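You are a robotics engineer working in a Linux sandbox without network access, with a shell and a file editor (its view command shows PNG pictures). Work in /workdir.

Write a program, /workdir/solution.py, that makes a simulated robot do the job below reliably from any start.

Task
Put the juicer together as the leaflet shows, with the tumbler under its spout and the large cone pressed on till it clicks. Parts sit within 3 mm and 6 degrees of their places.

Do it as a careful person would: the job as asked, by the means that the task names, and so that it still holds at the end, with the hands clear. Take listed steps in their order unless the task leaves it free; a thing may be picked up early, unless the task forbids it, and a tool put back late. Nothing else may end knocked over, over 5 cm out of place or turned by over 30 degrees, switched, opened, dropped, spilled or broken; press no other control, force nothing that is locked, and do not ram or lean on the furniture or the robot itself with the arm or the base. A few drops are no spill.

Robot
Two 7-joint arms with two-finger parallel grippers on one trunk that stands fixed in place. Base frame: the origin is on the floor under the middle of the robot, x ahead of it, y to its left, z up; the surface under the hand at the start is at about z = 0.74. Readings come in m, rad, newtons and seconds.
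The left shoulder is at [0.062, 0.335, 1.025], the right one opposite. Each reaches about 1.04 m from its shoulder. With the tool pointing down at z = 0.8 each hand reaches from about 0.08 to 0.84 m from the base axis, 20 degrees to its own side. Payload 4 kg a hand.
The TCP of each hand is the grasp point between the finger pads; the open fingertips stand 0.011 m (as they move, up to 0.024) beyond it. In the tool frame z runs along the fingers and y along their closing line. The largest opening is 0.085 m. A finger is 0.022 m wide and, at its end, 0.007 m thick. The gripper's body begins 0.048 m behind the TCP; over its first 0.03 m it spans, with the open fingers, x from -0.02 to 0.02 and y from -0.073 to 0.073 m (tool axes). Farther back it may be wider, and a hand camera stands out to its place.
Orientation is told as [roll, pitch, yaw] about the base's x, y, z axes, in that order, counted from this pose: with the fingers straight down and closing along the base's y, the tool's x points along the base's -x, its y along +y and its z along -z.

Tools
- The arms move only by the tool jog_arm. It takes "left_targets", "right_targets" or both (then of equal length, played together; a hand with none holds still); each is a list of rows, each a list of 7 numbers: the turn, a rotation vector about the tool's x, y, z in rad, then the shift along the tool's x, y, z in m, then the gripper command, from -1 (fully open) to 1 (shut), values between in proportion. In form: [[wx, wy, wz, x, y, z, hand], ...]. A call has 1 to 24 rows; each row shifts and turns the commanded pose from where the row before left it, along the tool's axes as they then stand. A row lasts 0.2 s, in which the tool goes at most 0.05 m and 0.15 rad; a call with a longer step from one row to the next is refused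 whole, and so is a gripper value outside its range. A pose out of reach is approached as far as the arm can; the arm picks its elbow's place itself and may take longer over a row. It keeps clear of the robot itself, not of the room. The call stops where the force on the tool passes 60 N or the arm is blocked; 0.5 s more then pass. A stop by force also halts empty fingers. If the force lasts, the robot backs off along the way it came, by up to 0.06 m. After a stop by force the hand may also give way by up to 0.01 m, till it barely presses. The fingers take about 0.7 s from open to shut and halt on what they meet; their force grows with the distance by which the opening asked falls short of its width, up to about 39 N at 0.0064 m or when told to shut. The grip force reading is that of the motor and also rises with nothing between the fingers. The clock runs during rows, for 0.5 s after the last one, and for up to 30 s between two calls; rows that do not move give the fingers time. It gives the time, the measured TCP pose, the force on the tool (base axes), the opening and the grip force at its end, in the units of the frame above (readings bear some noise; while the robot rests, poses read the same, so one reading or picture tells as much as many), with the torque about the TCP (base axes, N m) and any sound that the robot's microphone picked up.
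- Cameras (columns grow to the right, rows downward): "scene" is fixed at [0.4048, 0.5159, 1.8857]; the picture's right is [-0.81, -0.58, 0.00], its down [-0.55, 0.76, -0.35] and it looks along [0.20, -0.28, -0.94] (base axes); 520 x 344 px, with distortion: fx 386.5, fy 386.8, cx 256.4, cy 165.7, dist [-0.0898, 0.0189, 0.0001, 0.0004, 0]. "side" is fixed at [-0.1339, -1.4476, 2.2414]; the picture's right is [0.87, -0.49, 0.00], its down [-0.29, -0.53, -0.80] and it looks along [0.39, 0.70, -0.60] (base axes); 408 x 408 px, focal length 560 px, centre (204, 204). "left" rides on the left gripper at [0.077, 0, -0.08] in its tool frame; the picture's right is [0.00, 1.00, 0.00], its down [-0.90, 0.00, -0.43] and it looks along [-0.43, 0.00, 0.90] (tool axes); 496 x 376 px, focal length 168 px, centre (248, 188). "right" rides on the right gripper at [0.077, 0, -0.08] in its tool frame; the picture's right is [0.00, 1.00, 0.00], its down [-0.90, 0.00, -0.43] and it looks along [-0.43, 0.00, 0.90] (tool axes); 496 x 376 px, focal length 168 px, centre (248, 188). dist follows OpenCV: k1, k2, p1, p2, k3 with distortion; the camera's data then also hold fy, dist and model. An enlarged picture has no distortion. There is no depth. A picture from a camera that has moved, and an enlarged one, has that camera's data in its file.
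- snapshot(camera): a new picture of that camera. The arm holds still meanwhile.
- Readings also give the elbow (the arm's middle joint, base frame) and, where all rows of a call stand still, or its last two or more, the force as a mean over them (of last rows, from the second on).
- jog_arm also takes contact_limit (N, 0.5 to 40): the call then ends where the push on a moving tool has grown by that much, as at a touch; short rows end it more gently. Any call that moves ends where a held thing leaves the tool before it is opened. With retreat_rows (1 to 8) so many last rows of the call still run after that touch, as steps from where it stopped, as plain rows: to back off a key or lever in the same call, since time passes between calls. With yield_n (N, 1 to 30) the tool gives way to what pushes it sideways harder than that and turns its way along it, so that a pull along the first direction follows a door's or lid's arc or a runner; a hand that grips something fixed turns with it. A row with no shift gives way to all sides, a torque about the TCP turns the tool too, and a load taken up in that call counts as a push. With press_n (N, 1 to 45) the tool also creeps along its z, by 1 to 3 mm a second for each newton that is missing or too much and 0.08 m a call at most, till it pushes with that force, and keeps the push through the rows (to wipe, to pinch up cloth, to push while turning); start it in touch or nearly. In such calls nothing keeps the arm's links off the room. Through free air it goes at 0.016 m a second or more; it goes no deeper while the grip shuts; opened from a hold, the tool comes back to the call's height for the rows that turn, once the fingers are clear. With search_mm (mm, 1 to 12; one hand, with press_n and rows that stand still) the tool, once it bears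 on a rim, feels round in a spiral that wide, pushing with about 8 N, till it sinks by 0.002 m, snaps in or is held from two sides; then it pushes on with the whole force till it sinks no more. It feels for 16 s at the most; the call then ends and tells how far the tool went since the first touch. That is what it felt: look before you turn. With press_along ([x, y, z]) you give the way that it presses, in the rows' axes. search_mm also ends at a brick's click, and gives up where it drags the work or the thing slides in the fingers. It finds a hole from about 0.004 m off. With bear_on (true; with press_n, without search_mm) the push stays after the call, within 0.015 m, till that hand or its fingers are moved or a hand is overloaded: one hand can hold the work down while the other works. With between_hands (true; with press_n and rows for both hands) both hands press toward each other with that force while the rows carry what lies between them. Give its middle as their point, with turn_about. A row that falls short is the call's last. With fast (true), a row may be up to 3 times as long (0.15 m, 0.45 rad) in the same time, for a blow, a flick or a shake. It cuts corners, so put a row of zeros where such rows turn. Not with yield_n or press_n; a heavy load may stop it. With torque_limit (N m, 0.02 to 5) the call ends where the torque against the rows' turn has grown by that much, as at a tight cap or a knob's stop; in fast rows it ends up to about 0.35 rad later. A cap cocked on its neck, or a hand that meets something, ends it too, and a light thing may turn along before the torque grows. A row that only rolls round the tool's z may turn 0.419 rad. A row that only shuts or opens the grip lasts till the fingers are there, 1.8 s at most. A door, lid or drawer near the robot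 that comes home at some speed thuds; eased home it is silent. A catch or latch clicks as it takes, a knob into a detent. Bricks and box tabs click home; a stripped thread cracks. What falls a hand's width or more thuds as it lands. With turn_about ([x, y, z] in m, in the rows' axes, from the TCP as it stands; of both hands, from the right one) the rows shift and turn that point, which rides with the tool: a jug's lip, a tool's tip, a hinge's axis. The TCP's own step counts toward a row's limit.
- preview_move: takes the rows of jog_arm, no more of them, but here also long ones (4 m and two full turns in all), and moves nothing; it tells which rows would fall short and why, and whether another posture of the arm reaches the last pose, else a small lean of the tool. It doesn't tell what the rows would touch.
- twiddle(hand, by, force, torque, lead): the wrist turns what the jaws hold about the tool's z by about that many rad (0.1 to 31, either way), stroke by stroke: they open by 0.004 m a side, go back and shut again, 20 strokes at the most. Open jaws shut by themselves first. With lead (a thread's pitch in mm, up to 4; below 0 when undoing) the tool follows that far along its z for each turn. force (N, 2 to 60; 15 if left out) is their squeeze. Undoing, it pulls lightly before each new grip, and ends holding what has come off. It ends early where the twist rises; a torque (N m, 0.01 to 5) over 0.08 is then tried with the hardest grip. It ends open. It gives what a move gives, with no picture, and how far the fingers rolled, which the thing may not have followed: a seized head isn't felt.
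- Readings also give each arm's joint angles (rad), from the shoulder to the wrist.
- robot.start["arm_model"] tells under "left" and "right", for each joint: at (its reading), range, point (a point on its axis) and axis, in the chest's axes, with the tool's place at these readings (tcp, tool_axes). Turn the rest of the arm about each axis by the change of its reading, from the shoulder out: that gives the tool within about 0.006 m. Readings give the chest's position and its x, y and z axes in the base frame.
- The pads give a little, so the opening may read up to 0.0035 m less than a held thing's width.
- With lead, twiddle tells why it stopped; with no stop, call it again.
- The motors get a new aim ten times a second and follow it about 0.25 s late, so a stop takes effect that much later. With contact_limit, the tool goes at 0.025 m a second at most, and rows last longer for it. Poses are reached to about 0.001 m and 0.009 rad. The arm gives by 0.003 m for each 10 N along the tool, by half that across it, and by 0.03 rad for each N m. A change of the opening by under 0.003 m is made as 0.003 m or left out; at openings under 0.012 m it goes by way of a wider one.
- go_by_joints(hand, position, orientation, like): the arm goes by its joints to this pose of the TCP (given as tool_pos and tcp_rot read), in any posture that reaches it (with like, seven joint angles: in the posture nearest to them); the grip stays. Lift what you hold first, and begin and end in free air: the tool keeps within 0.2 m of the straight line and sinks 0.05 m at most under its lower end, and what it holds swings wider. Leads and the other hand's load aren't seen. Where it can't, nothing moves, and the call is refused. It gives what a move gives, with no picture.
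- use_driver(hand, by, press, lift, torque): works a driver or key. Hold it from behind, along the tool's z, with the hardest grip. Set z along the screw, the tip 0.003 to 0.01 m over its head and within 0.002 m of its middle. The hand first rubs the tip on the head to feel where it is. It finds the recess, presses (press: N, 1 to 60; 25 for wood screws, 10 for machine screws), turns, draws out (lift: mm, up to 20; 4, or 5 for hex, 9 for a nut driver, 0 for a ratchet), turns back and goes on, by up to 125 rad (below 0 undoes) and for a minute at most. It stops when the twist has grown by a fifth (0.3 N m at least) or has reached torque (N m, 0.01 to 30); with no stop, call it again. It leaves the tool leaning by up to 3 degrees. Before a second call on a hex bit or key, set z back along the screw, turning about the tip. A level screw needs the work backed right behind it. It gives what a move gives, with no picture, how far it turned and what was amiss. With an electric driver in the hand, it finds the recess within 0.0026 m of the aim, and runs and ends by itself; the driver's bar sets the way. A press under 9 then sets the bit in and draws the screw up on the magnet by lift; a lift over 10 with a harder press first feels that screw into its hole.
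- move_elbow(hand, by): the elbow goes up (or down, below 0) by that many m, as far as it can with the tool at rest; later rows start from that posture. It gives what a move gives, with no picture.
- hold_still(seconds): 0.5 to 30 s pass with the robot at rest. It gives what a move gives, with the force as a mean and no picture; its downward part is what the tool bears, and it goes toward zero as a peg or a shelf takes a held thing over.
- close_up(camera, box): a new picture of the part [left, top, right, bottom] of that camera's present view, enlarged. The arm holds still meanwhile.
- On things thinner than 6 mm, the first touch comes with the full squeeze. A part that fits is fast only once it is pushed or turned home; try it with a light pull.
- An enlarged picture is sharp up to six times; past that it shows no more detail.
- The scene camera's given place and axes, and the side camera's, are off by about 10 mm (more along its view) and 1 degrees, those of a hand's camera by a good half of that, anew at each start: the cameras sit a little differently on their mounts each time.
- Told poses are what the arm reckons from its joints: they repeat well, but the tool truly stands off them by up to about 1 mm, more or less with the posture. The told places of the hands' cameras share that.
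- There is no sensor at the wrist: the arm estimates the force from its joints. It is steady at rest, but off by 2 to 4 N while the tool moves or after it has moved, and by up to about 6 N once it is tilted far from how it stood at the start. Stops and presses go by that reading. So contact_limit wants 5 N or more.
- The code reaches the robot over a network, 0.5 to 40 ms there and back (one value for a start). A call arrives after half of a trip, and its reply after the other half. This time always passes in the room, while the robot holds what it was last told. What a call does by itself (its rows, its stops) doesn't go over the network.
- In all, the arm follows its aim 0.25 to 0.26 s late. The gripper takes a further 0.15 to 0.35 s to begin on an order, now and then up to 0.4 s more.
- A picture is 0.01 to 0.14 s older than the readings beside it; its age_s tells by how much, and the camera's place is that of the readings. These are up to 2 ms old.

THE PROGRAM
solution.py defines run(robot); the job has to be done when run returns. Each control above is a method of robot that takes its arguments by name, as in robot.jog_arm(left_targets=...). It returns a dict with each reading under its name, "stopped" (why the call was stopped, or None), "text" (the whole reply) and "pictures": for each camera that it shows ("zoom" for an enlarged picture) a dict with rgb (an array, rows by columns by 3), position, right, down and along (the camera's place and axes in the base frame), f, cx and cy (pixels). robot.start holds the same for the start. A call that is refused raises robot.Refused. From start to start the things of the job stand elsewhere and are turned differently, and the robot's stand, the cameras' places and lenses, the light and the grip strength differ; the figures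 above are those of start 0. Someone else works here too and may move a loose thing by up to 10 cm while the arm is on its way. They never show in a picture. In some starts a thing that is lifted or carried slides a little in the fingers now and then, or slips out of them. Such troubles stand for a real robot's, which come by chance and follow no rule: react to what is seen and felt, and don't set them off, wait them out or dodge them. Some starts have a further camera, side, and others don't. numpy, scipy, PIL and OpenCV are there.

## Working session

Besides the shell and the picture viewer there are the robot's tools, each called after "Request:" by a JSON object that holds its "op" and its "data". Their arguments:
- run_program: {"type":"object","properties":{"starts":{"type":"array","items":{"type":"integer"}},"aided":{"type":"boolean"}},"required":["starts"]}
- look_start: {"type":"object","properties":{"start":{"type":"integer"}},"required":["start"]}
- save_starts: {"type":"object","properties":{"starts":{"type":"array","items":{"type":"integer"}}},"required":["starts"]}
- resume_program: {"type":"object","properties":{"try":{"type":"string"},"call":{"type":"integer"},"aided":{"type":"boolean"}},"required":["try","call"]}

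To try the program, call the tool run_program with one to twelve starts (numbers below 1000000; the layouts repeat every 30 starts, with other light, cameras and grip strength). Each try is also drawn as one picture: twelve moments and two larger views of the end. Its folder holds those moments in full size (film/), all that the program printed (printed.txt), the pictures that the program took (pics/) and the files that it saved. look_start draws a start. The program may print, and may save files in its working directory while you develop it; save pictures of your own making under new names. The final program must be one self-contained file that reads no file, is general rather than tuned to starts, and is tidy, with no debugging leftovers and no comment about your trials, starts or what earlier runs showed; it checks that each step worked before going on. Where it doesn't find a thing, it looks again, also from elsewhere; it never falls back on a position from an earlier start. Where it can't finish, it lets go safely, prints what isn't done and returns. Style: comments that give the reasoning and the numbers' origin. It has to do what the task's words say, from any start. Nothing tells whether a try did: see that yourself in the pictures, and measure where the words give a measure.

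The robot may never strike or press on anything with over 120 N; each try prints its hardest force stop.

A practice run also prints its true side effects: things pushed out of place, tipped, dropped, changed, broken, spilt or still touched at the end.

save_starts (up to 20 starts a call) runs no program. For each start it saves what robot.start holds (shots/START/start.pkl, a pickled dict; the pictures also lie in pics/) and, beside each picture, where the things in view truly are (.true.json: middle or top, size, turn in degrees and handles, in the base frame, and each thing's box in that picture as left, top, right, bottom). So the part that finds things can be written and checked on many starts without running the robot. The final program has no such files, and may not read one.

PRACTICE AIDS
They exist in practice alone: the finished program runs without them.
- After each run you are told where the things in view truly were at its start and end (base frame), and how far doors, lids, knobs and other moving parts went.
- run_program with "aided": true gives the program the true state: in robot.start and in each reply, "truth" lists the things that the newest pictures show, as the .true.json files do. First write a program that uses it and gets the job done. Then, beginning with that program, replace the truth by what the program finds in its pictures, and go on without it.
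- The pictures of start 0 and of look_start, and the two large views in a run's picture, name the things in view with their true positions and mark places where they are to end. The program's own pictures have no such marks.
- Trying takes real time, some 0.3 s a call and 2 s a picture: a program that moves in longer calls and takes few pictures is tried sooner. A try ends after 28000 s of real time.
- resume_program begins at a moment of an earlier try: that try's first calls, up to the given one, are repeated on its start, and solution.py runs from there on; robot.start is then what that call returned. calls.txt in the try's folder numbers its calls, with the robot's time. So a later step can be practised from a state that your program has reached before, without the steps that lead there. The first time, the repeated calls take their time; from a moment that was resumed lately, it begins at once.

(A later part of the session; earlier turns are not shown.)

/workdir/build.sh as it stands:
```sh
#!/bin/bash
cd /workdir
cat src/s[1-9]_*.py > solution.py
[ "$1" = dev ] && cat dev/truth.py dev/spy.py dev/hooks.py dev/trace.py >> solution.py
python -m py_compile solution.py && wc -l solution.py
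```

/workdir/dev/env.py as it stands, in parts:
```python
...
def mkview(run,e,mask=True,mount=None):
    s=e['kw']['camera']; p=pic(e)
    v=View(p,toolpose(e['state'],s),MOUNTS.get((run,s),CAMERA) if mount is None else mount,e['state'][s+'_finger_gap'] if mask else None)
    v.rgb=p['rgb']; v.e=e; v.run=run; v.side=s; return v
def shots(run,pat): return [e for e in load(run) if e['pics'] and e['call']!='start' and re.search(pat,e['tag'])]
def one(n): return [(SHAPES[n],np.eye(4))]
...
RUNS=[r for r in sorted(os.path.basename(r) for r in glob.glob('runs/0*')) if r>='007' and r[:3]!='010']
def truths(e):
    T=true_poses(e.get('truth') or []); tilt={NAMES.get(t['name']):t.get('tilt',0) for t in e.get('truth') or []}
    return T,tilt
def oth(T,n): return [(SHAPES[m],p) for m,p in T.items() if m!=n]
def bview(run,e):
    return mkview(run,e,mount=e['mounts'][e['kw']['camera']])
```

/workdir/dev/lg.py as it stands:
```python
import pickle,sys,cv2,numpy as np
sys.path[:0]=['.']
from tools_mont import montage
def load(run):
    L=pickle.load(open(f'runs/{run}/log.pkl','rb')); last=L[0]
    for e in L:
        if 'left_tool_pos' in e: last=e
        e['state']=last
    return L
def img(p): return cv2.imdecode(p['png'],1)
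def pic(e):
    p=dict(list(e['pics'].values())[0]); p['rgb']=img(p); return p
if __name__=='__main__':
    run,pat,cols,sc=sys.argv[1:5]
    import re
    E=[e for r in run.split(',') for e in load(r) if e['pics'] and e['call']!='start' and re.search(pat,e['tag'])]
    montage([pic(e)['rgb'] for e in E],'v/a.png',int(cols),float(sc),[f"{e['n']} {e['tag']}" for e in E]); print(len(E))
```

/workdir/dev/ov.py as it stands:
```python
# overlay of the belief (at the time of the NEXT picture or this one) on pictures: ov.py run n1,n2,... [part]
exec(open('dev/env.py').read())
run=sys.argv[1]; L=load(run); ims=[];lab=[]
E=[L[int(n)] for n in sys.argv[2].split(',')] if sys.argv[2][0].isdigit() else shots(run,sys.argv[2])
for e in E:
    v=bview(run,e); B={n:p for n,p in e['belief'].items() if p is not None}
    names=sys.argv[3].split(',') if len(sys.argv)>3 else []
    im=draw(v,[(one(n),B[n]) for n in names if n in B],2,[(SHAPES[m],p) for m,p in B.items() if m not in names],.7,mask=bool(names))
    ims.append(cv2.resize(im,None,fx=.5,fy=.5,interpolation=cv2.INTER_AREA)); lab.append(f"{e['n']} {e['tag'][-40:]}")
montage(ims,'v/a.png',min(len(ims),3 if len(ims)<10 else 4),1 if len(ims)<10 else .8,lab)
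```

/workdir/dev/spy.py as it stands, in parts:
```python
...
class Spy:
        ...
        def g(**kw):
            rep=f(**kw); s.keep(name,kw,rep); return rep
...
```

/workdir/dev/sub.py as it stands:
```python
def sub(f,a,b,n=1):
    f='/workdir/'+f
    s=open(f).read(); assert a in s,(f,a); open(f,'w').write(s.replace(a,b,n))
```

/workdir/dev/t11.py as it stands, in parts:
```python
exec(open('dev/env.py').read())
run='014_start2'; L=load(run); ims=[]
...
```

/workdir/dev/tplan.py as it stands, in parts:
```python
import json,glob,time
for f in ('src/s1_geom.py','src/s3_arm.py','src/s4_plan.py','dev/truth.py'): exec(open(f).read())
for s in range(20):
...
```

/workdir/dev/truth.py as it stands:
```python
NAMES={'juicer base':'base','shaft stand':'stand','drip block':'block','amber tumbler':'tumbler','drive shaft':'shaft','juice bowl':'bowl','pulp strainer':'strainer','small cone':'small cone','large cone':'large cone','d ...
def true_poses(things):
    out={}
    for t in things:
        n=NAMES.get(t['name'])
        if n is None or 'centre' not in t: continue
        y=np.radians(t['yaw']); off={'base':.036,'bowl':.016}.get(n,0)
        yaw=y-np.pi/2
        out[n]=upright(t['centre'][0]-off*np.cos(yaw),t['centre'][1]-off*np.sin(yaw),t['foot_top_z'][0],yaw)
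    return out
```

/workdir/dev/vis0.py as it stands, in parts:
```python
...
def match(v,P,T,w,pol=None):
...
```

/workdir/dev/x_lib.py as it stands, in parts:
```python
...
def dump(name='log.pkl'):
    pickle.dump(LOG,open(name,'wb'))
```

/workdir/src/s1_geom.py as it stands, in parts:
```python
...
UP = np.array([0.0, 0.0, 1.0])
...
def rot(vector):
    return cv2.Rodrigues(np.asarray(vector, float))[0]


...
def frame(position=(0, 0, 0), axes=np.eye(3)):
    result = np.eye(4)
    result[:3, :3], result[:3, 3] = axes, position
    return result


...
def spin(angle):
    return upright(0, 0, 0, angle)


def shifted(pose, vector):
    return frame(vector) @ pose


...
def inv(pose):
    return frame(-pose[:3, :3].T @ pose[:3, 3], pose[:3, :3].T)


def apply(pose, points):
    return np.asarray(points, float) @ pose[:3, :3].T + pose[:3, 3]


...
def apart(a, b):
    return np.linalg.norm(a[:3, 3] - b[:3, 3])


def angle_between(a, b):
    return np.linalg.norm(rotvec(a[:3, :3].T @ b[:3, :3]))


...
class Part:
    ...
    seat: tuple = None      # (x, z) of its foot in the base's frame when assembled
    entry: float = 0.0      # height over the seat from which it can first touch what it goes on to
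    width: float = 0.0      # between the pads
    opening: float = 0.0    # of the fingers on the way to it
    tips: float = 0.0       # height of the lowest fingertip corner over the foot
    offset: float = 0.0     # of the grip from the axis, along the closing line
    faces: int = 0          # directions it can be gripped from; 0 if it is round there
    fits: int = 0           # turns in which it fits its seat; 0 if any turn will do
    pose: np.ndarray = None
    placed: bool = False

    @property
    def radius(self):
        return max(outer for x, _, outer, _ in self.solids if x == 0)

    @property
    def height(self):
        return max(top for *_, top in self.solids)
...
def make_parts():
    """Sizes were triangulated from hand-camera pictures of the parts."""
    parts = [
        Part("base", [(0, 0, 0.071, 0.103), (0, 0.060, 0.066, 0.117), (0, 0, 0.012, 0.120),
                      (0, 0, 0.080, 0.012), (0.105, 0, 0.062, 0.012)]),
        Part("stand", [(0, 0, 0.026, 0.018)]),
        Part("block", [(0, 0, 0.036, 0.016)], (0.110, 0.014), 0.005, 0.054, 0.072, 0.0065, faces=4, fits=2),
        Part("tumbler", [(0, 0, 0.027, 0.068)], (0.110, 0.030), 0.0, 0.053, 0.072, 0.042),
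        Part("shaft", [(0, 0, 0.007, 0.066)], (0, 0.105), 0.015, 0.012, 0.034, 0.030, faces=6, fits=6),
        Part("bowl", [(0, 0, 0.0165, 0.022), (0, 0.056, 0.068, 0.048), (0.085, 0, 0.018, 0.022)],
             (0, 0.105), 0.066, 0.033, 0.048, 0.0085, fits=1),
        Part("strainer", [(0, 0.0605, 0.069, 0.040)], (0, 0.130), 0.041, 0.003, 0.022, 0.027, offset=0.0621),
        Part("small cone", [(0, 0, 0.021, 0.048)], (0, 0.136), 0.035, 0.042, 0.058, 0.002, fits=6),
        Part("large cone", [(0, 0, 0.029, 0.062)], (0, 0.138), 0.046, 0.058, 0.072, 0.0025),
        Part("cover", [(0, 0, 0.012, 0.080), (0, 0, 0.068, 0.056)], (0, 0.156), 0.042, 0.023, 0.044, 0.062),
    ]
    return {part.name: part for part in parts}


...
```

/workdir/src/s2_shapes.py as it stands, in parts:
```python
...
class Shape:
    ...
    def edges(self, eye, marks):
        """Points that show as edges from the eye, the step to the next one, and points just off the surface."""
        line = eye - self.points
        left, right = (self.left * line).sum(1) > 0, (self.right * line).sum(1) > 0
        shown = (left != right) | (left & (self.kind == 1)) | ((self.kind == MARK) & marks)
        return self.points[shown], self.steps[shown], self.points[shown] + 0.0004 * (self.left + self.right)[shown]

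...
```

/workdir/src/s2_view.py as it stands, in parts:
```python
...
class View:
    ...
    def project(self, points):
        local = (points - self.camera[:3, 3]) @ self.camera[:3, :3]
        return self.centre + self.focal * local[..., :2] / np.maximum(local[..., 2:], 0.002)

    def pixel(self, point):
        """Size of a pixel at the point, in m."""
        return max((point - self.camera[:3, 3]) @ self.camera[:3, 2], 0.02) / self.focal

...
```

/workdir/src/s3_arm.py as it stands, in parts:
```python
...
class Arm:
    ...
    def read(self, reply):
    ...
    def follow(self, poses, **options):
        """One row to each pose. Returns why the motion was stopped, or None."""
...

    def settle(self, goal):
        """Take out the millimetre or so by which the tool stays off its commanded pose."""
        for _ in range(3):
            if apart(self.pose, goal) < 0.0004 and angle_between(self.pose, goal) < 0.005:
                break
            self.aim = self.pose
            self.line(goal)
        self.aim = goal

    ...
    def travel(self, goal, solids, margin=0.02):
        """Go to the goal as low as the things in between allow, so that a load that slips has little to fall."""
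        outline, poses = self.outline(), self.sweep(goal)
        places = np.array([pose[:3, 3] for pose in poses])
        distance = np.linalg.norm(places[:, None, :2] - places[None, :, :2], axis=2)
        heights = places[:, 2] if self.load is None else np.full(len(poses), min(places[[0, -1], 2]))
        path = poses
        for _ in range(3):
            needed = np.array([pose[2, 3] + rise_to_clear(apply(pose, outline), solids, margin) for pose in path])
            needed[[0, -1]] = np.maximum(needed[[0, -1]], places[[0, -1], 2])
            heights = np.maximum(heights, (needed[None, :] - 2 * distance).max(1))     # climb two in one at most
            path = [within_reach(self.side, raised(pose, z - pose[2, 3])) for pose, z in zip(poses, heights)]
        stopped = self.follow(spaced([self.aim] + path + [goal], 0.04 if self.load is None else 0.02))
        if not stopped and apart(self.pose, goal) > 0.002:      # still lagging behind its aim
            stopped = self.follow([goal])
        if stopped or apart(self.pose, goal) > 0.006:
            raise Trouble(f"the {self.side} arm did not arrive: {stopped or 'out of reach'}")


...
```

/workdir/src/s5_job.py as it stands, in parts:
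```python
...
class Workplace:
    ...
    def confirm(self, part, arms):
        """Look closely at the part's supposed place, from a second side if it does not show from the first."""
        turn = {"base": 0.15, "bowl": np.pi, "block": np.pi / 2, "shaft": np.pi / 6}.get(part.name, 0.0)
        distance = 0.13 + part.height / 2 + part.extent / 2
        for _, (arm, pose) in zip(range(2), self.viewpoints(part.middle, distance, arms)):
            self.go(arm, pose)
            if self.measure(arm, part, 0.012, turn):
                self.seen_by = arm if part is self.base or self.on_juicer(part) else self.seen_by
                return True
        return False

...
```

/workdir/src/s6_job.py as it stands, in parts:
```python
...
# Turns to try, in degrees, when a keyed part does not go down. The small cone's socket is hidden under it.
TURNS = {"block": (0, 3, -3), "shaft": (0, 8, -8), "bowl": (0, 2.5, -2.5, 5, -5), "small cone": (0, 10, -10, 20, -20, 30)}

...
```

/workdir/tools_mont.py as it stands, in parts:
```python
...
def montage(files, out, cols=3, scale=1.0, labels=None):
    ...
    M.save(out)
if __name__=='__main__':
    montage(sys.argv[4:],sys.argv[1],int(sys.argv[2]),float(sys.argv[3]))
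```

View /workdir/v/a.png

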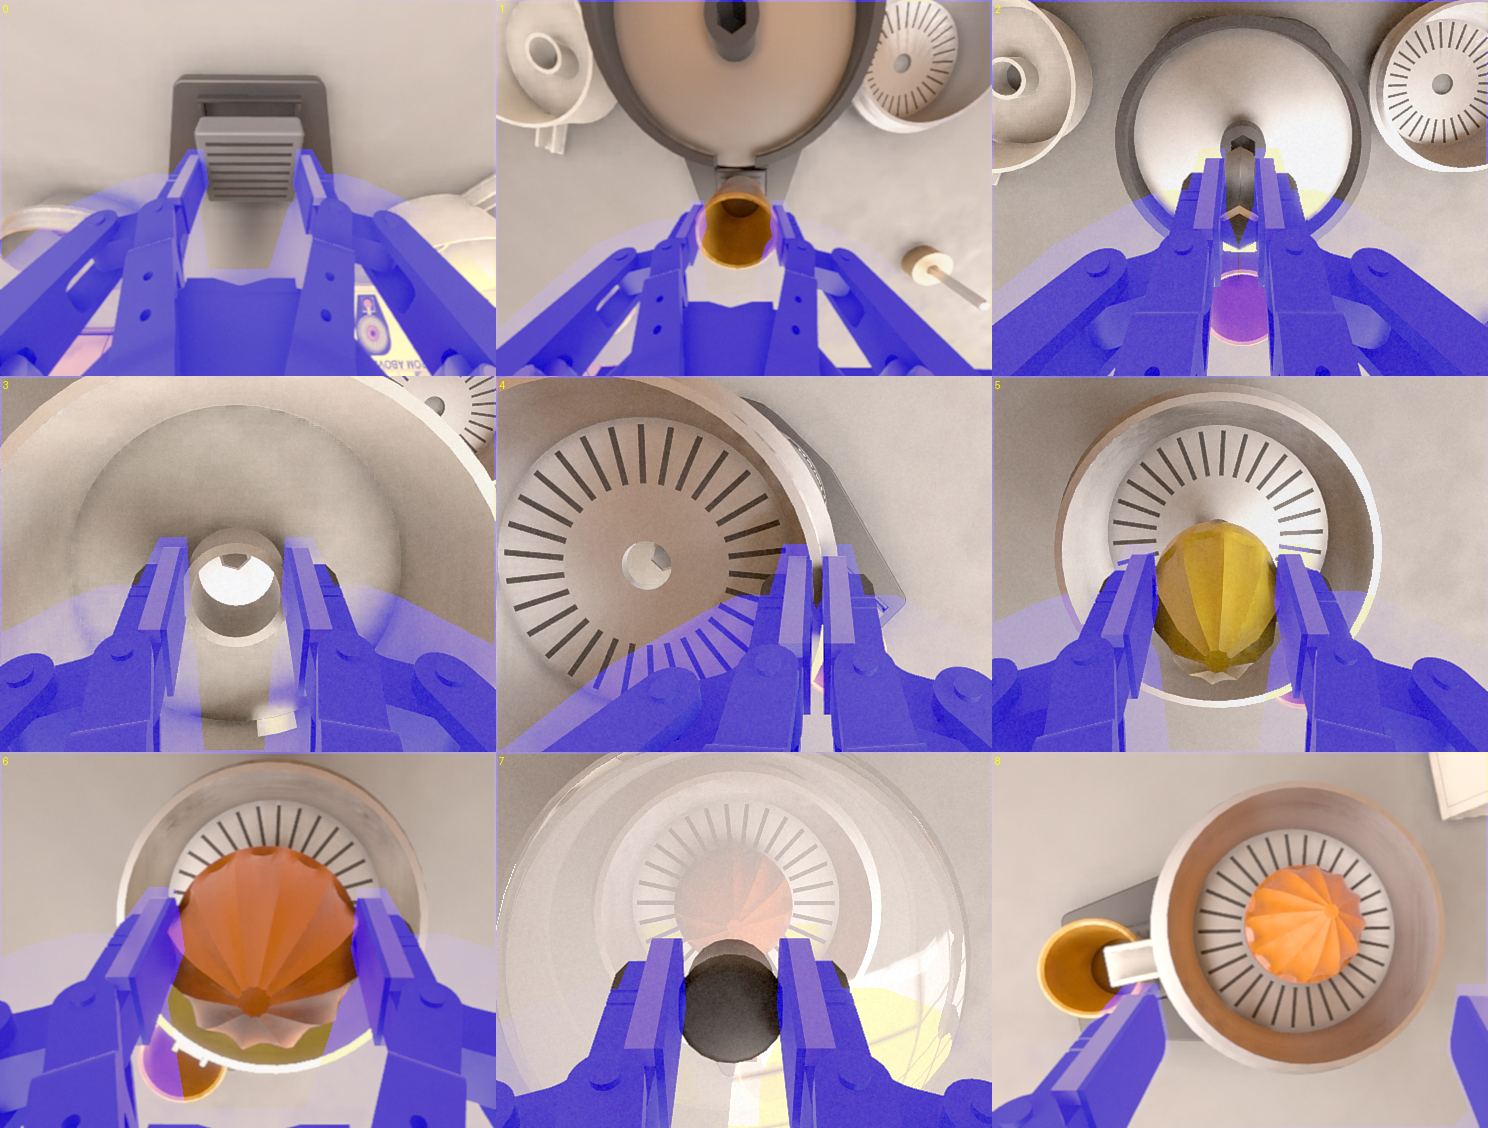

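```bash
cd /workdir && python - <<'E'
exec(open('/workdir/dev/sub.py').read())
sub('src/s3_arm.py','''        if not stopped and apart(self.pose, goal) > 0.002:      # still lagging behind its aim
            stopped = self.follow([goal])
''','''        if not stopped:
            self.settle(goal, 0.003)
''')
sub('src/s3_arm.py','''    def settle(self, goal):''','''    def settle(self, goal, tolerance=0.0005):''')
sub('src/s3_arm.py','''< 0.0004 and angle_between(self.pose, goal) < 0.005:''','''< tolerance and angle_between(self.pose, goal) < 10 * tolerance:''')
sub('src/s5_job.py','''        turn = {"base": 0.15, "bowl": np.pi, "block": np.pi / 2, "shaft": np.pi / 6}.get(part.name, 0.0)
''','''        turn = 0.15 if part is self.base else np.pi / part.repeats if part.repeats else 0.0
''')
sub('src/s1_geom.py','''    pose: np.ndarray = None
''','''    repeats: int = 0        # turns in which it looks the same; 0 if it does in any
    pose: np.ndarray = None
''')
sub('src/s1_geom.py','faces=4, fits=2)','faces=4, fits=2, repeats=2)')
sub('src/s1_geom.py','faces=6, fits=6)','faces=6, fits=6, repeats=6)')
sub('src/s1_geom.py','0.0085, fits=1)','0.0085, fits=1, repeats=1)')
sub('src/s1_geom.py','0.002, fits=6)','0.002, fits=6, repeats=10)')
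sub('src/s1_geom.py','0.072, 0.0025)','0.072, 0.0025, repeats=12)')
sub('src/s6_job.py','(0, 10, -10, 20, -20, 30)','(0, 12, 24, -12, -24)')
E
cat > dev/sum.py <<'E'
# one-line-per-event summary of a batch: sum.py 015
import sys,glob,re
for r in sorted(glob.glob(f'/workdir/runs/{sys.argv[1]}*'),key=lambda r:int(r.split('start')[1].split('_')[0])):
    L=open(r+'/trace.txt').read().splitlines(); print('##',r.split('/')[-1],L[-1].strip()[:60]); part=''; out=[]
    for l in L:
        n=l[:4].strip(); t=' '.join(l[12:].split())
        if t.startswith('install'): part=t.split('= ')[1]
        m=re.match(r'fit (\w+) (.*?) (-?[\d.]+) tilt ([\d.]+)/?(\d+)? (err \[(.*?)\])?',t)
        if m:
            e=[float(x) for x in m[7].split()] if m[7] else [0]
            if float(m[3])<.45 or max(map(abs,e))>2.5 or (m[5] and abs(float(m[4])-float(m[5]))>3): out.append(f'{n} {t.split(" moved")[0][4:]}')
        elif re.match(r'TROUBLE|STOP|HEARD thud|plan_relay|look_round|Traceback|set_down|stand_up',t) or (t.startswith('survey') and part): out.append(f'{n} [{part}] {t[:100]}')
        elif t.startswith('lower') and abs(float(t.split()[1]))>3 and part!='small cone': out.append(f'{n} [{part}] {t}')
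        elif t.startswith('misfit') and .65<float(t.split()[1])<9: out.append(f'{n} [{part}] {t}')
        elif t.startswith('pick_out'):
            m=re.search(r'err \[(.*?)\]',t)
            if part or 'None' in t or (m and max(abs(float(x)) for x in m[1].split())>6): out.append(f'{n} {t}')
    k=int(sys.argv[2]) if len(sys.argv)>2 else 14
    print('\n'.join('   '+o for o in out[:k])+(f'\n   ... {len(out)-k} more' if len(out)>k else ''))
E
./build.sh dev
```

```text
1300 solution.py
```

Request:
{"op": "run_program", "data": {"starts": [0,1,3,5,6,9], "aided": true}}

```text
start 0: the program ran to its end; ended at 192 s after 126 calls; force stops 0; side effects: none; picture: runs/015_start0/film.png
truly, at the start (base frame, m): juicer base middle [0.512, 0.249, 0.8], turned -129.0 degrees; drip block middle [0.554, 0.512, 0.748], turned 106.0 degrees; amber tumbler middle [0.511, 0.037, 0.774], turned 72.0 degrees; drive shaft middle [0.703, -0.175, 0.777], turned -106.0 degrees; juice bowl middle [0.771, 0.332, 0.764], turned -113.0 degrees; pulp strainer middle [0.922, -0.063, 0.76], turned 162.0 degrees; small cone middle [0.734, 0.052, 0.764], turned -164.0 degrees; dust cover middle [0.761, 0.569, 0.78], turned 136.0 degrees; large cone middle [0.623, 0.053, 0.771], turned 48.0 degrees; shaft stand middle [0.703, -0.175, 0.749], turned -106.0 degrees
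truly, at the end (base frame, m): juicer base middle [0.608, 0.267, 0.8], turned -125.0 degrees; drip block middle [0.468, 0.326, 0.748], turned -147.0 degrees; amber tumbler middle [0.511, 0.037, 0.774], turned 72.0 degrees; drive shaft middle [0.703, -0.175, 0.777], turned -106.0 degrees; juice bowl middle [0.771, 0.332, 0.764], turned -113.0 degrees; pulp strainer middle [0.922, -0.063, 0.76], turned 162.0 degrees; small cone middle [0.734, 0.052, 0.764], turned -164.0 degrees; dust cover middle [0.761, 0.569, 0.78], turned 136.0 degrees; large cone middle [0.623, 0.053, 0.771], turned 48.0 degrees
block: its seat is not under it; trying again
block: its seat is not under it; trying again
block: its seat is not under it; trying again
Stopped: it slipped out of the fingers. Not in place: block, tumbler, shaft, bowl, strainer, small cone, large cone, cover

start 1: the program ran to its end; ended at 528 s after 384 calls; force stops 0; side effects: none; picture: runs/015_start1/film.png
truly, at the start (base frame, m): juicer base middle [0.677, -0.091, 0.8], turned -91.0 degrees; drip block middle [0.446, 0.046, 0.748], turned -11.0 degrees; amber tumbler middle [0.447, -0.048, 0.774], turned -117.0 degrees; drive shaft middle [0.497, -0.259, 0.777], turned -96.0 degrees; juice bowl middle [0.738, 0.116, 0.764], turned 73.0 degrees; pulp strainer middle [0.881, -0.283, 0.76], turned -82.0 degrees; small cone middle [0.475, 0.165, 0.764], turned 135.0 degrees; dust cover middle [0.611, 0.326, 0.78], turned 20.0 degrees; large cone middle [0.63, -0.37, 0.771], turned -132.0 degrees; shaft stand middle [0.497, -0.259, 0.749], turned -96.0 degrees
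truly, at the end (base frame, m): juicer base middle [0.677, -0.091, 0.8], turned -91.0 degrees; drip block middle [0.603, -0.09, 0.762], turned 89.0 degrees; amber tumbler middle [0.603, -0.09, 0.804], turned -135.0 degrees; drive shaft middle [0.713, -0.091, 0.878], turned -31.0 degrees; juice bowl middle [0.697, -0.09, 0.869], turned -91.0 degrees; pulp strainer middle [0.712, -0.091, 0.89], turned -63.0 degrees; small cone middle [0.713, -0.091, 0.9], turned 149.0 degrees; dust cover middle [0.712, -0.091, 0.936], turned -71.0 degrees; large cone middle [0.713, -0.091, 0.907], turned -151.0 degrees; shaft stand middle [0.497, -0.259, 0.749], turned -96.0 degrees
strainer: it slipped out of the fingers; trying again

start 3: the program ran to its end; ended at 495 s after 345 calls; force stops 0; side effects: none; picture: runs/015_start3/film.png
truly, at the start (base frame, m): juicer base middle [0.637, 0.072, 0.8], turned -84.0 degrees; drip block middle [0.412, 0.211, 0.748], turned -5.0 degrees; amber tumbler middle [0.522, 0.183, 0.774], turned -80.0 degrees; drive shaft middle [0.491, -0.056, 0.777], turned -85.0 degrees; juice bowl middle [0.686, 0.285, 0.764], turned -109.0 degrees; pulp strainer middle [0.802, -0.114, 0.76], turned -113.0 degrees; small cone middle [0.407, 0.315, 0.764], turned 86.0 degrees; dust cover middle [0.683, 0.463, 0.78], turned -92.0 degrees; large cone middle [0.645, -0.248, 0.771], turned 86.0 degrees; shaft stand middle [0.491, -0.056, 0.749], turned -85.0 degrees
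truly, at the end (base frame, m): juicer base middle [0.637, 0.072, 0.8], turned -84.0 degrees; drip block middle [0.564, 0.064, 0.762], turned -83.0 degrees; amber tumbler middle [0.563, 0.063, 0.804], turned -88.0 degrees; drive shaft middle [0.673, 0.076, 0.878], turned -84.0 degrees; juice bowl middle [0.657, 0.074, 0.869], turned -84.0 degrees; pulp strainer middle [0.673, 0.074, 0.89], turned -90.0 degrees; small cone middle [0.673, 0.076, 0.9], turned 156.0 degrees; dust cover middle [0.672, 0.075, 0.936], turned -130.0 degrees; large cone middle [0.673, 0.076, 0.907], turned 67.0 degrees

start 5: the program ran to its end; ended at 478 s after 348 calls; force stops 0; side effects: none; picture: runs/015_start5/film.png
truly, at the start (base frame, m): juicer base middle [0.681, 0.086, 0.8], turned -76.0 degrees; drip block middle [0.463, 0.199, 0.748], turned -14.0 degrees; amber tumbler middle [0.411, 0.023, 0.774], turned 50.0 degrees; drive shaft middle [0.506, -0.15, 0.777], turned -66.0 degrees; juice bowl middle [0.603, 0.287, 0.764], turned -95.0 degrees; pulp strainer middle [0.724, -0.13, 0.76], turned -100.0 degrees; small cone middle [0.429, 0.333, 0.764], turned -4.0 degrees; dust cover middle [0.563, 0.459, 0.78], turned -74.0 degrees; large cone middle [0.538, -0.331, 0.771], turned 22.0 degrees; shaft stand middle [0.506, -0.15, 0.749], turned -66.0 degrees
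truly, at the end (base frame, m): juicer base middle [0.681, 0.086, 0.8], turned -76.0 degrees; drip block middle [0.609, 0.069, 0.762], turned -76.0 degrees; amber tumbler middle [0.609, 0.069, 0.804], turned 64.0 degrees; drive shaft middle [0.716, 0.095, 0.878], turned -16.0 degrees; juice bowl middle [0.7, 0.092, 0.869], turned -77.0 degrees; pulp strainer middle [0.715, 0.096, 0.89], turned -88.0 degrees; small cone middle [0.717, 0.095, 0.9], turned 44.0 degrees; dust cover middle [0.716, 0.097, 0.936], turned -150.0 degrees; large cone middle [0.717, 0.095, 0.907], turned 120.0 degrees

start 6: the program ran to its end; ended at 830 s after 586 calls; force stops 0; side effects: none; picture: runs/015_start6/film.png
truly, at the start (base frame, m): juicer base middle [0.718, 0.098, 0.8], turned -84.0 degrees; drip block middle [0.536, 0.134, 0.748], turned -159.0 degrees; amber tumbler middle [0.567, -0.281, 0.774], turned -25.0 degrees; drive shaft middle [0.625, -0.165, 0.777], turned -75.0 degrees; juice bowl middle [0.752, 0.301, 0.764], turned -107.0 degrees; pulp strainer middle [0.864, -0.1, 0.76], turned -59.0 degrees; small cone middle [0.535, 0.253, 0.764], turned -129.0 degrees; dust cover middle [0.509, 0.445, 0.78], turned -168.0 degrees; large cone middle [0.681, -0.045, 0.771], turned 12.0 degrees; shaft stand middle [0.625, -0.165, 0.749], turned -75.0 degrees
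truly, at the end (base frame, m): juicer base middle [0.717, 0.104, 0.8], turned -88.0 degrees; drip block middle [0.643, 0.1, 0.762], turned 92.0 degrees; amber tumbler middle [0.642, 0.099, 0.804], turned 38.0 degrees; drive shaft middle [0.753, 0.105, 0.878], turned -28.0 degrees; juice bowl middle [0.737, 0.103, 0.869], turned -88.0 degrees; pulp strainer middle [0.753, 0.103, 0.89], turned -43.0 degrees; small cone middle [0.754, 0.105, 0.9], turned -88.0 degrees; dust cover middle [0.752, 0.103, 0.936], turned 104.0 degrees; large cone middle [0.754, 0.105, 0.907], turned 32.0 degrees

start 9: the program ran to its end; ended at 30 s after 10 calls; force stops 0; side effects: none; picture: runs/015_start9/film.png
truly, at the start (base frame, m): juicer base middle [0.609, 0.11, 0.8], turned -92.0 degrees; drip block middle [0.47, 0.245, 0.748], turned -57.0 degrees; amber tumbler middle [0.784, 0.133, 0.774], turned 26.0 degrees; drive shaft middle [0.63, -0.077, 0.777], turned -85.0 degrees; juice bowl middle [0.694, 0.297, 0.764], turned -114.0 degrees; pulp strainer middle [0.773, -0.132, 0.76], turned -82.0 degrees; small cone middle [0.442, 0.388, 0.764], turned 31.0 degrees; dust cover middle [0.631, 0.538, 0.78], turned -178.0 degrees; large cone middle [0.459, -0.145, 0.771], turned -73.0 degrees; shaft stand middle [0.63, -0.077, 0.749], turned -85.0 degrees
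truly, at the end (base frame, m): juicer base middle [0.609, 0.11, 0.8], turned -92.0 degrees; drip block middle [0.47, 0.245, 0.748], turned -57.0 degrees; amber tumbler middle [0.784, 0.133, 0.774], turned 26.0 degrees; drive shaft middle [0.63, -0.077, 0.777], turned -85.0 degrees; juice bowl middle [0.694, 0.297, 0.764], turned -114.0 degrees; pulp strainer middle [0.773, -0.132, 0.76], turned -82.0 degrees; small cone middle [0.442, 0.388, 0.764], turned 31.0 degrees; dust cover middle [0.631, 0.538, 0.78], turned -178.0 degrees; large cone middle [0.459, -0.145, 0.771], turned -73.0 degrees
Stopped: the left arm did not arrive: it fell short. Not in place: block, tumbler, shaft, bowl, strainer, small cone, large cone, cover
```

```bash
cd /workdir && python dev/sum.py 015
```

```text
## 015_start0 126  192.2  END real 297 cpu 23
   55 [block] lower -12.2 F [-0.6 0.7 0.0]
   55 [block] TROUBLE in work_in its seat is not under it
   56 [block] set_down
   90 [block] lower -12.5 F [-0.7 1.7 0.2]
   90 [block] TROUBLE in work_in its seat is not under it
   91 [block] set_down
   123 [block] lower -11.6 F [ 0.4 0.0 -1.3]
   123 [block] TROUBLE in work_in its seat is not under it
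   124 [block] set_down
   125 [block] HEARD thud
   125 [block] STOP stopped in row 11 (left hand): the held thing left the tool; the commanded pose is now the meas
   125 [block] TROUBLE in set_down it slipped out of the fingers
## 015_start1 384  527.7  END real 915 cpu 39
   33 measure block 0.78 tilt 0.0/0 err [0.9 6.5 0.0] yaw 0.3
   38 measure block 0.80 tilt 0.0/0 err [0.9 6.5 0.0] yaw 0.3
   44 measure block 0.72 tilt 0.0/0 err [1.1 6.5 0.0] yaw 0.3
   64 [block] misfit 0.68 TRUE rel [111.0 0.3 14.0] yaw 180 tilt 0
   97 [tumbler] misfit 1.28 TRUE rel [107.0 0.2 30.0] yaw -44 tilt 0
   158 [bowl] plan_relay left cost 0.2 lean 10 goal [660.0 130.0 740.0]
   171 [bowl] set_down
   228 [strainer] STOP stopped in row 6 (right hand): the held thing left the tool; the commanded pose is now the meas
   228 [strainer] TROUBLE in seat it slipped out of the fingers
   233 measure strainer 0.24 tilt 5.6/0 err [-12.8 12.6 40.7]
   235 measure strainer 0.12 tilt 1.3/0 err [-24.1 12.3 62.7]
   235 [strainer] look_round
   241 pick_out strainer tilt 0.0/0 err [-0.8 -0.5 0.0]
   383 measure cover 0.76 tilt 0.4/0 err [ 0.7 0.1 -3.6]
## 015_start3 345  495.4  END real 830 cpu 35
   35 measure block 0.74 tilt 0.0/0 err [0.3 7.1 0.0] yaw 0.4
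   40 measure block 0.74 tilt 0.0/0 err [0.3 7.0 0.0] yaw 0.4
   44 measure block 0.71 tilt 0.0/0 err [0.7 7.1 0.0] yaw 0.4
   47 check_hold block 0.72 tilt 0.0/0 err [ 0.4 6.8 -0.6] yaw 0.4
   65 [block] misfit 0.75 TRUE rel [110.4 0.2 14.0] yaw 0 tilt 0
   75 sight_juicer base 0.72 tilt 0.0/0 err [2.9 0.8 0.0] yaw 0.9
   100 sight_juicer base 0.69 tilt 0.0/0 err [3.0 0.2 0.0] yaw 0.5
   117 sight_juicer base 0.44 tilt 0.0/0 err [-0.2 -0.3 0.0] yaw 0.6
   147 sight_juicer base 0.57 tilt 0.0/0 err [3.2 0.3 0.0] yaw 0.5
   152 [shaft] lower 12.5 F [-2.7 1.7 2.7]
   154 [shaft] lower 14.6 F [-1.7 -0.2 1.0]
   159 [shaft] lower 12.4 F [-1.1 -0.4 0.2]
   164 [shaft] lower 12.7 F [-3.9 -0.5 2.3]
   165 [shaft] STOP stopped in row 3 (left hand): it sank and bears again, or is held from two sides; the commanded
   ... 1 more
## 015_start5 348  478.2  END real 853 cpu 35
   111 [shaft] lower 11.6 F [-0.2 1.3 0.0]
   116 [shaft] lower 13.0 F [-0.5 1.1 1.2]
   121 [shaft] lower 12.4 F [-0.3 0.9 0.4]
   283 [large cone] STOP stopped in row 1 (left hand): the arm was blocked; the commanded pose is now the measured one
   316 measure cover 0.81 tilt 0.1/0 err [-1.1 -0.3 -4.4]
   316 [cover] misfit 0.74 TRUE rel [ -0.6 -2.2 156.0] yaw -74 tilt 0
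   319 measure cover 0.67 tilt 0.1/0 err [-1.0 -0.6 -4.4]
   325 measure cover 0.77 tilt 4.2/0 err [-2.4 0.1 0.3]
   328 check_hold cover 0.72 tilt 4.2/0 err [-3.2 0.9 0.8]
   330 check_hold cover 0.72 tilt 0.2/4 err [-2.5 0.6 0.1]
   336 [cover] lower 14.9 F [-1.0 -0.8 -1.0]
   347 measure cover 0.79 tilt 0.3/0 err [-0.6 0.1 -3.8]
## 015_start6 586  830.4  END real 1773 cpu 45
   51 sight_juicer base 0.42 tilt 0.0/0 err [-1.8 -0.0 0.0] yaw 0.3
   150 [bowl] lower 7.1 F [ 0.4 -2.9 -2.6]
   155 [bowl] lower 8.3 F [ 1.6 -4.7 -3.8]
   160 [bowl] lower 12.0 F [-0.5 -4.3 -4.3]
   165 [bowl] lower 15.7 F [ 0.7 -3.7 -1.3]
   168 [bowl] lower 15.7 F [ 2.3 -2.2 -2.0]
   173 [bowl] lower 15.7 F [ 0.9 -1.1 -2.1]
   174 [bowl] STOP stopped in row 3 (left hand): it sank and bears again, or is held from two sides; the commanded
   179 [bowl] lower 7.2 F [ 1.8 -1.5 -0.3]
   180 [bowl] STOP stopped in row 3 (left hand): it sank and bears again, or is held from two sides; the commanded
   186 sight_juicer base 0.31 tilt 0.0/0 err [ 1.8 -2.0 0.0] yaw 4.2
   186 [bowl] misfit 1.15 TRUE rel [ 0.0 0.7 105.0] yaw 0 tilt 0
   204 [bowl] lower 15.0 F [-0.2 -3.8 -1.0]
   206 [bowl] lower 14.9 F [ 0.8 -2.7 -1.8]
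   ... 34 more
## 015_start9 10   30.5  END real 37 cpu 0
   8 [] TROUBLE in calibrate the left arm did not arrive: it fell short
```

```bash
cd /workdir && grep -E "base|work_in TRUE" runs/015_start3/trace.txt | sed -E 's/ +/ /g' | cut -c1-120 | head -32; echo; sed -E 's/ +/ /g' runs/015_start5/trace.txt | awk '$1>=90 && $1<=135' | cut -c1-110; echo;  sed -E 's/ +/ /g' runs/015_start6/trace.txt | awk '$1>=128 && $1<=152' | cut -c1-110; python dev/ov.py 015_start3 31,75,100,117,147,35 base,block
```

```text
 28 41.4 pick_out base tilt 0.0/0 err [ 1.5 -0.7 0.0] yaw 0.6
 28 41.4 examine base
 31 65.4 fit measure base 0.57 tilt 0.0/0 err [ 1.5 -0.1 0.0] yaw 0.4 moved [0.1 0.4 0.0]
 35 76.3 examine base
 37 81.4 fit measure base 0.78 tilt 0.0/0 err [0.8 0.4 0.0] yaw 0.2 moved [-0.7 0.3 0.0]
 52 97.8 fit sight_juicer base 0.47 tilt 0.0/0 err [-1.7 0.2 0.0] yaw 0.2 moved [-2.5 -0.2 0.0]
 52 97.8 work_in TRUE rel [108.3 -0.6 35.0] yaw 0 tilt 0
 65 115.1 fit sight_juicer base 0.72 tilt 0.0/0 err [1.3 0.0 0.0] yaw 0.4 moved [ 2.9 -0.0 0.0]
 65 115.1 examine base
 70 127.5 fit measure base 0.60 tilt 0.0/0 err [1.2 0.1 0.0] yaw 0.7 moved [-0.1 0.2 0.0]
 75 135.7 fit sight_juicer base 0.72 tilt 0.0/0 err [2.9 0.8 0.0] yaw 0.9 moved [1.8 0.9 0.0]
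 88 147.0 work_in TRUE rel [108.4 0.4 33.0] yaw 1 tilt 0
 100 158.2 fit sight_juicer base 0.69 tilt 0.0/0 err [3.0 0.2 0.0] yaw 0.5 moved [ 0.1 -0.9 0.0]
 117 185.8 fit sight_juicer base 0.44 tilt 0.0/0 err [-0.2 -0.3 0.0] yaw 0.6 moved [-3.2 -0.4 0.0]
 117 185.8 work_in TRUE rel [107.4 0.5 45.0] yaw -4 tilt 0
 129 198.0 fit sight_juicer base 0.73 tilt 0.0/0 err [ 0.8 -0.3 0.0] yaw 0.6 moved [ 1.0 -0.1 0.0]
 147 224.4 fit sight_juicer base 0.57 tilt 0.0/0 err [3.2 0.3 0.0] yaw 0.5 moved [2.4 0.6 0.0]
 147 224.4 work_in TRUE rel [ 1.0 1.7 136.0] yaw 0 tilt 0
 172 252.4 fit sight_juicer base 0.62 tilt 0.0/0 err [ 1.5 -0.2 0.0] yaw 0.4 moved [-1.7 -0.5 0.0]
 188 271.3 work_in TRUE rel [ -0.1 0.1 185.0] yaw 0 tilt 0
 198 287.8 fit sight_juicer base 0.64 tilt 0.0/0 err [1.0 0.2 0.0] yaw 0.4 moved [-0.5 0.4 0.0]
 201 295.1 examine base
 203 297.7 fit measure base 0.72 tilt 0.0/0 err [-0.3 0.3 0.0] yaw 0.3 moved [-1.3 -0.0 0.0]
 218 313.5 work_in TRUE rel [ -0.2 -0.2 188.0] yaw -6 tilt 0
 232 337.0 examine base
 234 339.9 fit measure base 0.69 tilt 0.0/0 err [1.3 0.5 0.0] yaw 0.5 moved [1.6 0.4 0.0]
 250 359.1 fit sight_juicer base 0.69 tilt 0.0/0 err [0.9 0.5 0.0] yaw 0.5 moved [-0.5 -0.0 0.0]
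 250 359.1 work_in TRUE rel [ -1.2 -0.1 187.0] yaw -120 tilt 0
 262 374.5 fit sight_juicer base 0.71 tilt 0.0/0 err [0.5 0.1 0.0] yaw 0.6 moved [-0.4 -0.4 0.0]
 264 378.5 examine base
 268 388.0 fit measure base 0.72 tilt 0.0/0 err [-0.2 0.1 0.0] yaw 0.4 moved [-0.6 -0.1 0.0]
 284 409.7 work_in TRUE rel [ -0.2 -0.2 200.0] yaw 151 tilt 0

 90 145.5 fit sight_juicer base 0.82 tilt 0.0/0 err [-1.7 -0.2 0.0] yaw -0.3 moved [-0.5 -1.1 0.0]
 90 145.5 fit measure tumbler 0.91 tilt 0.0/0 err [-1.5 -0.1 0.0] moved [-0.4 -0.4 0.0]
 90 145.5 misfit 0.21 TRUE rel [110.0 -0.9 30.0] yaw 140 tilt 0
 90 145.5 install ======== shaft
 90 145.5 examine shaft
 90 145.5 examine stand
 92 149.7 fit measure stand 0.71 tilt 0.0/0 err [-1.5 -0.4 0.0] moved [-2.1 0.2 0.0]
 94 151.0 fit measure shaft 0.72 tilt 0.0/0 err [-0.8 -0.4 0.0] yaw -0.1 moved [0.7 0.1 0.0]
 94 151.0 misfit 107.27 
 94 151.0 take left lean 15
 97 153.7 fit measure shaft 0.67 tilt 0.0/0 err [-0.6 -0.3 0.0] yaw -0.1 moved [0.2 0.1 0.0]
 100 156.5 fit measure shaft 0.75 tilt 0.0/0 err [-0.3 -1.2 0.0] yaw -0.1 moved [ 0.3 -0.9 0.0]
 103 159.7 fit check_hold shaft 0.59 tilt 0.0/0 err [-0.4 -0.1 -0.5] yaw -0.1 moved [-0.0 0.5 0.0]
 103 159.7 take gap 12.1
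 103 159.7 seat 
 105 164.4 fit check_hold shaft 0.76 tilt 0.3/0 err [-0.1 0.5 -0.0] yaw -0.1 moved [-0.0 0.0 0.0]
 106 164.4 fit sight_juicer base 0.71 tilt 0.0/0 err [0.7 0.2 0.0] yaw -0.5 moved [2.5 0.3 0.0]
 106 164.4 work_in TRUE rel [ 0.8 -0.5 135.0] yaw 60 tilt 0
 111 170.2 lower 11.6 F [-0.2 1.3 0.0]
 116 174.8 lower 13.0 F [-0.5 1.1 1.2]
 121 179.7 lower 12.4 F [-0.3 0.9 0.4]
 126 185.0 lower -0.2 F [-0.9 0.0 3.2]
 126 185.0 work_in [-0.6 0.1 -0.2]
 130 190.8 examine shaft
 133 192.6 fit sight_juicer base 0.70 tilt 0.0/0 err [-0.6 -0.3 0.0] yaw -0.3 moved [-1.3 -0.5 0.0]
 133 192.6 fit measure shaft 0.79 tilt 0.0/0 err [-1.0 -0.5 0.0] yaw 0.5 moved [-0.8 -0.1 0.0]
 133 192.6 misfit 0.23 TRUE rel [ -1.1 -0.0 105.0] yaw 59 tilt 0
 133 192.6 install ======== bowl
 133 192.6 examine bowl
 135 196.3 fit measure bowl 0.82 tilt 0.0/0 err [-0.2 -0.4 0.0] yaw 0.4 moved [-0.7 -0.4 0.0]
 135 196.3 misfit 71.39 
 135 196.3 take left lean 15

 130 198.3 fit sight_juicer base 0.71 tilt 0.0/0 err [-0.1 -0.6 0.0] yaw 0.2 moved [-0.7 -0.3 0.0]
 130 198.3 fit measure shaft 0.72 tilt 0.0/0 err [0.6 0.3 0.0] yaw -0.1 moved [-0.8 -0.4 0.0]
 130 198.3 misfit 0.03 TRUE rel [ 0.9 0.7 105.0] yaw 60 tilt 0
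 130 198.3 install ======== bowl
 130 198.3 examine bowl
 132 201.1 fit measure bowl 0.79 tilt 0.0/0 err [0.3 0.0 0.0] yaw 0.7 moved [-0.8 -1.4 0.0]
 132 201.1 misfit 65.24 
 132 201.1 take left lean 20
 135 205.9 fit measure bowl 0.75 tilt 0.0/0 err [0.5 0.1 0.0] yaw 0.7 moved [0.2 0.1 0.0]
 141 211.1 fit measure bowl 0.73 tilt 0.0/0 err [0.3 0.2 0.0] yaw 0.7 moved [-0.2 0.1 0.0]
 144 214.2 fit check_hold bowl 0.72 tilt 0.0/0 err [0.5 0.3 0.6] yaw 0.7 moved [0.1 0.1 0.0]
 144 214.2 take gap 31.7
 144 214.2 seat 
 146 218.7 fit check_hold bowl 0.66 tilt 0.3/0 err [-0.3 0.5 0.3] yaw 1.0 moved [-0.0 0.0 0.0]
 147 218.7 work_in TRUE rel [ 0.0 1.4 186.0] yaw -1 tilt 0
 150 226.8 lower 7.1 F [ 0.4 -2.9 -2.6]
```

View /workdir/v/a.png

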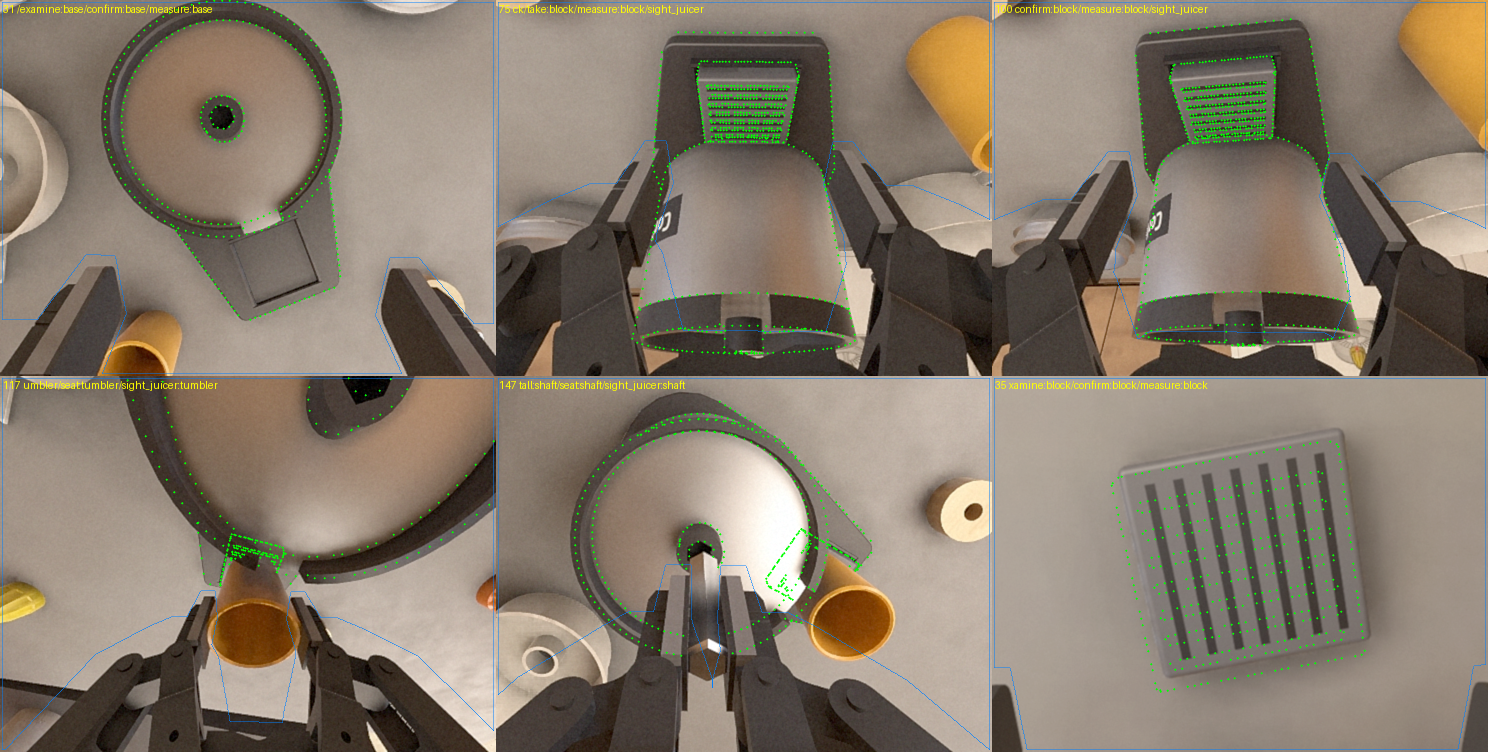

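```bash
cd /workdir && cat > dev/bund.py <<'E'
exec(open('dev/env.py').read())
np.set_printoptions(precision=2)
def bundle(run,verbose=True):
    E=[e for e in shots(run,'(measure:[a-z ]+|sight_juicer)$') if 'mounts' in e]
    items=[]; objs={}
    for e in E:
        T,tl=truths(e); v=bview(run,e); n=e['tag'].split(':')[-1] if not e['tag'].endswith('juicer') else 'base'
        for m in {n}|({'bowl','strainer','tumbler'} if n=='base' else set()):
            if m in T and tl[m]==0 and m not in('cover','shaft') and apart(T[m],T.get(n,T[m]))<.2:
                key=(m,tuple(np.round(T[m][:3,3],4))); objs.setdefault(key,T[m]); items.append((v,key,oth(T,m)))
    K=list(objs); x=np.zeros(13+4*len(K)); sig=np.r_[[.005]*3,[.02]*3,[.005]*3,[.02]*3,.002,[.0005,.0005,.0002,.008]*len(K)]
    def place(x,v,key):
        i=6*(v.side=='right'); M=frame(x[i:i+3],rot(x[i+3:i+6])); j=13+4*K.index(key)
        return v.camera@inv(M)@inv(v.camera)@shifted(objs[key]@spin(x[j+3]),x[j:j+3]+UP*x[12])
    for reach in (.003,.002,.001,.0007):
        H=np.diag(1/sig**2); g=x/sig**2; rs=[]
        for v,key,O in items:
            P=place(x,v,key); pts,nr=v.edges(one(key[0]),P,O,150)
            if len(pts)<5: continue
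            mm=v.pixel(P[:3,3]); px=max(2,round(reach/mm)); f,tr=v.match(pts,nr,px); loc=apply(inv(P),pts)
            res=lambda x:((v.project(apply(place(x,v,key),loc))-f)*nr).sum(1)*mm
            r=res(x); i=6*(v.side=='right'); j=13+4*K.index(key); idx=[*range(i,i+6),12,*range(j,j+4)]
            J=np.column_stack([(res(x+1e-5*np.eye(len(x))[k])-r)/1e-5 for k in idx]); w=tr/(1+(r/mm/(.4*px))**2)/.003**2
            H[np.ix_(idx,idx)]+=J.T@(J*w[:,None]); g[idx]+=J.T@(w*r)
        x=x-np.linalg.solve(H,g)
    M={s:E[-1]['mounts'][s]@frame(x[i:i+3],rot(x[i+3:i+6])) for s,i in(('left',0),('right',6))}
    print(run,'L',x[:3]*1e3,np.degrees(x[3:6]),'R',x[6:9]*1e3,np.degrees(x[9:12]),'table',round(x[12]*1e3,2))
    return M
if __name__=='__main__':
    B=pickle.load(open('dev/best.pkl','rb')) if os.path.exists('dev/best.pkl') else {}
    for run in RUNS:
        if re.search(sys.argv[1],run) and len(load(run))>150:
            for s,m in bundle(run).items(): B[run,s]=m
    pickle.dump(B,open('dev/best.pkl','wb'))
E
python dev/bund.py '^01[45]'
```

```text
014_start2 L [0.52 0.07 0.06] [ 0.15 -0.05  0.08] R [ 0.23 -0.24  0.31] [0.03 0.03 0.00] table -0.28
014_start4 L [-0.09 -0.42 -0.78] [ 0.05  0.15 -0.06] R [0.12 0.43 0.10] [ 0.14 -0.03 -0.03] table 0.23
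015_start1 L [-0.22 -0.14 -0.44] [-0.03  0.11  0.02] R [-0.12  0.23 -0.48] [ 0.16  0.03 -0.10] table 0.29
015_start3 L [ 0.27 -0.73  0.30] [-0.22 -0.04 -0.11] R [-0.24  0.02 -0.09] [-0.11  0.16  0.01] table 0.08
015_start5 L [-0.16  0.36 -0.20] [0.19 0.01 0.07] R [ 0.40 -0.01  0.61] [-0.07 -0.04  0.22] table 0.02
015_start6 L [ 0.29 -0.43 -0.27] [-0.17 -0.11  0.02] R [ 0.34  0.12 -0.73] [ 0.08 -0.03  0.07] table 0.27
```

```bash
cd /workdir && cat >> dev/env.py <<'E'
BEST=pickle.load(open('dev/best.pkl','rb')) if os.path.exists('dev/best.pkl') else {}
def tview(run,e): return mkview(run,e,mount=BEST.get((run,e['kw']['camera']),e.get('mounts',{}).get(e['kw']['camera'])))
E
cat > dev/ot.py <<'E'
# overlay truth: ot.py part run:n run:n ...
exec(open('dev/env.py').read())
n=sys.argv[1]; ims=[]; lab=[]
for a in sys.argv[2:]:
    run,k=a.split(':'); e=load(run)[int(k)]; v=tview(run,e); T=truths(e)[0]
    im=cv2.resize((255*(v.rgb/255.)**.55).astype(np.uint8),None,fx=2,fy=2,interpolation=cv2.INTER_CUBIC)
    for u in v.project(v.edges(one(n),T[n],oth(T,n),250)[0]):
        if np.all(np.abs(u)<5000): cv2.circle(im,(int(round(u[0]*2+.5)),int(round(u[1]*2+.5))),1,(0,255,0),-1)
    ims.append(im); lab.append(a)
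montage(ims,'v/a.png',2,.8,lab)
E
python dev/ot.py base 015_start3:147 015_start5:106 015_start3:75 015_start3:31
```

```text
(no output)
```

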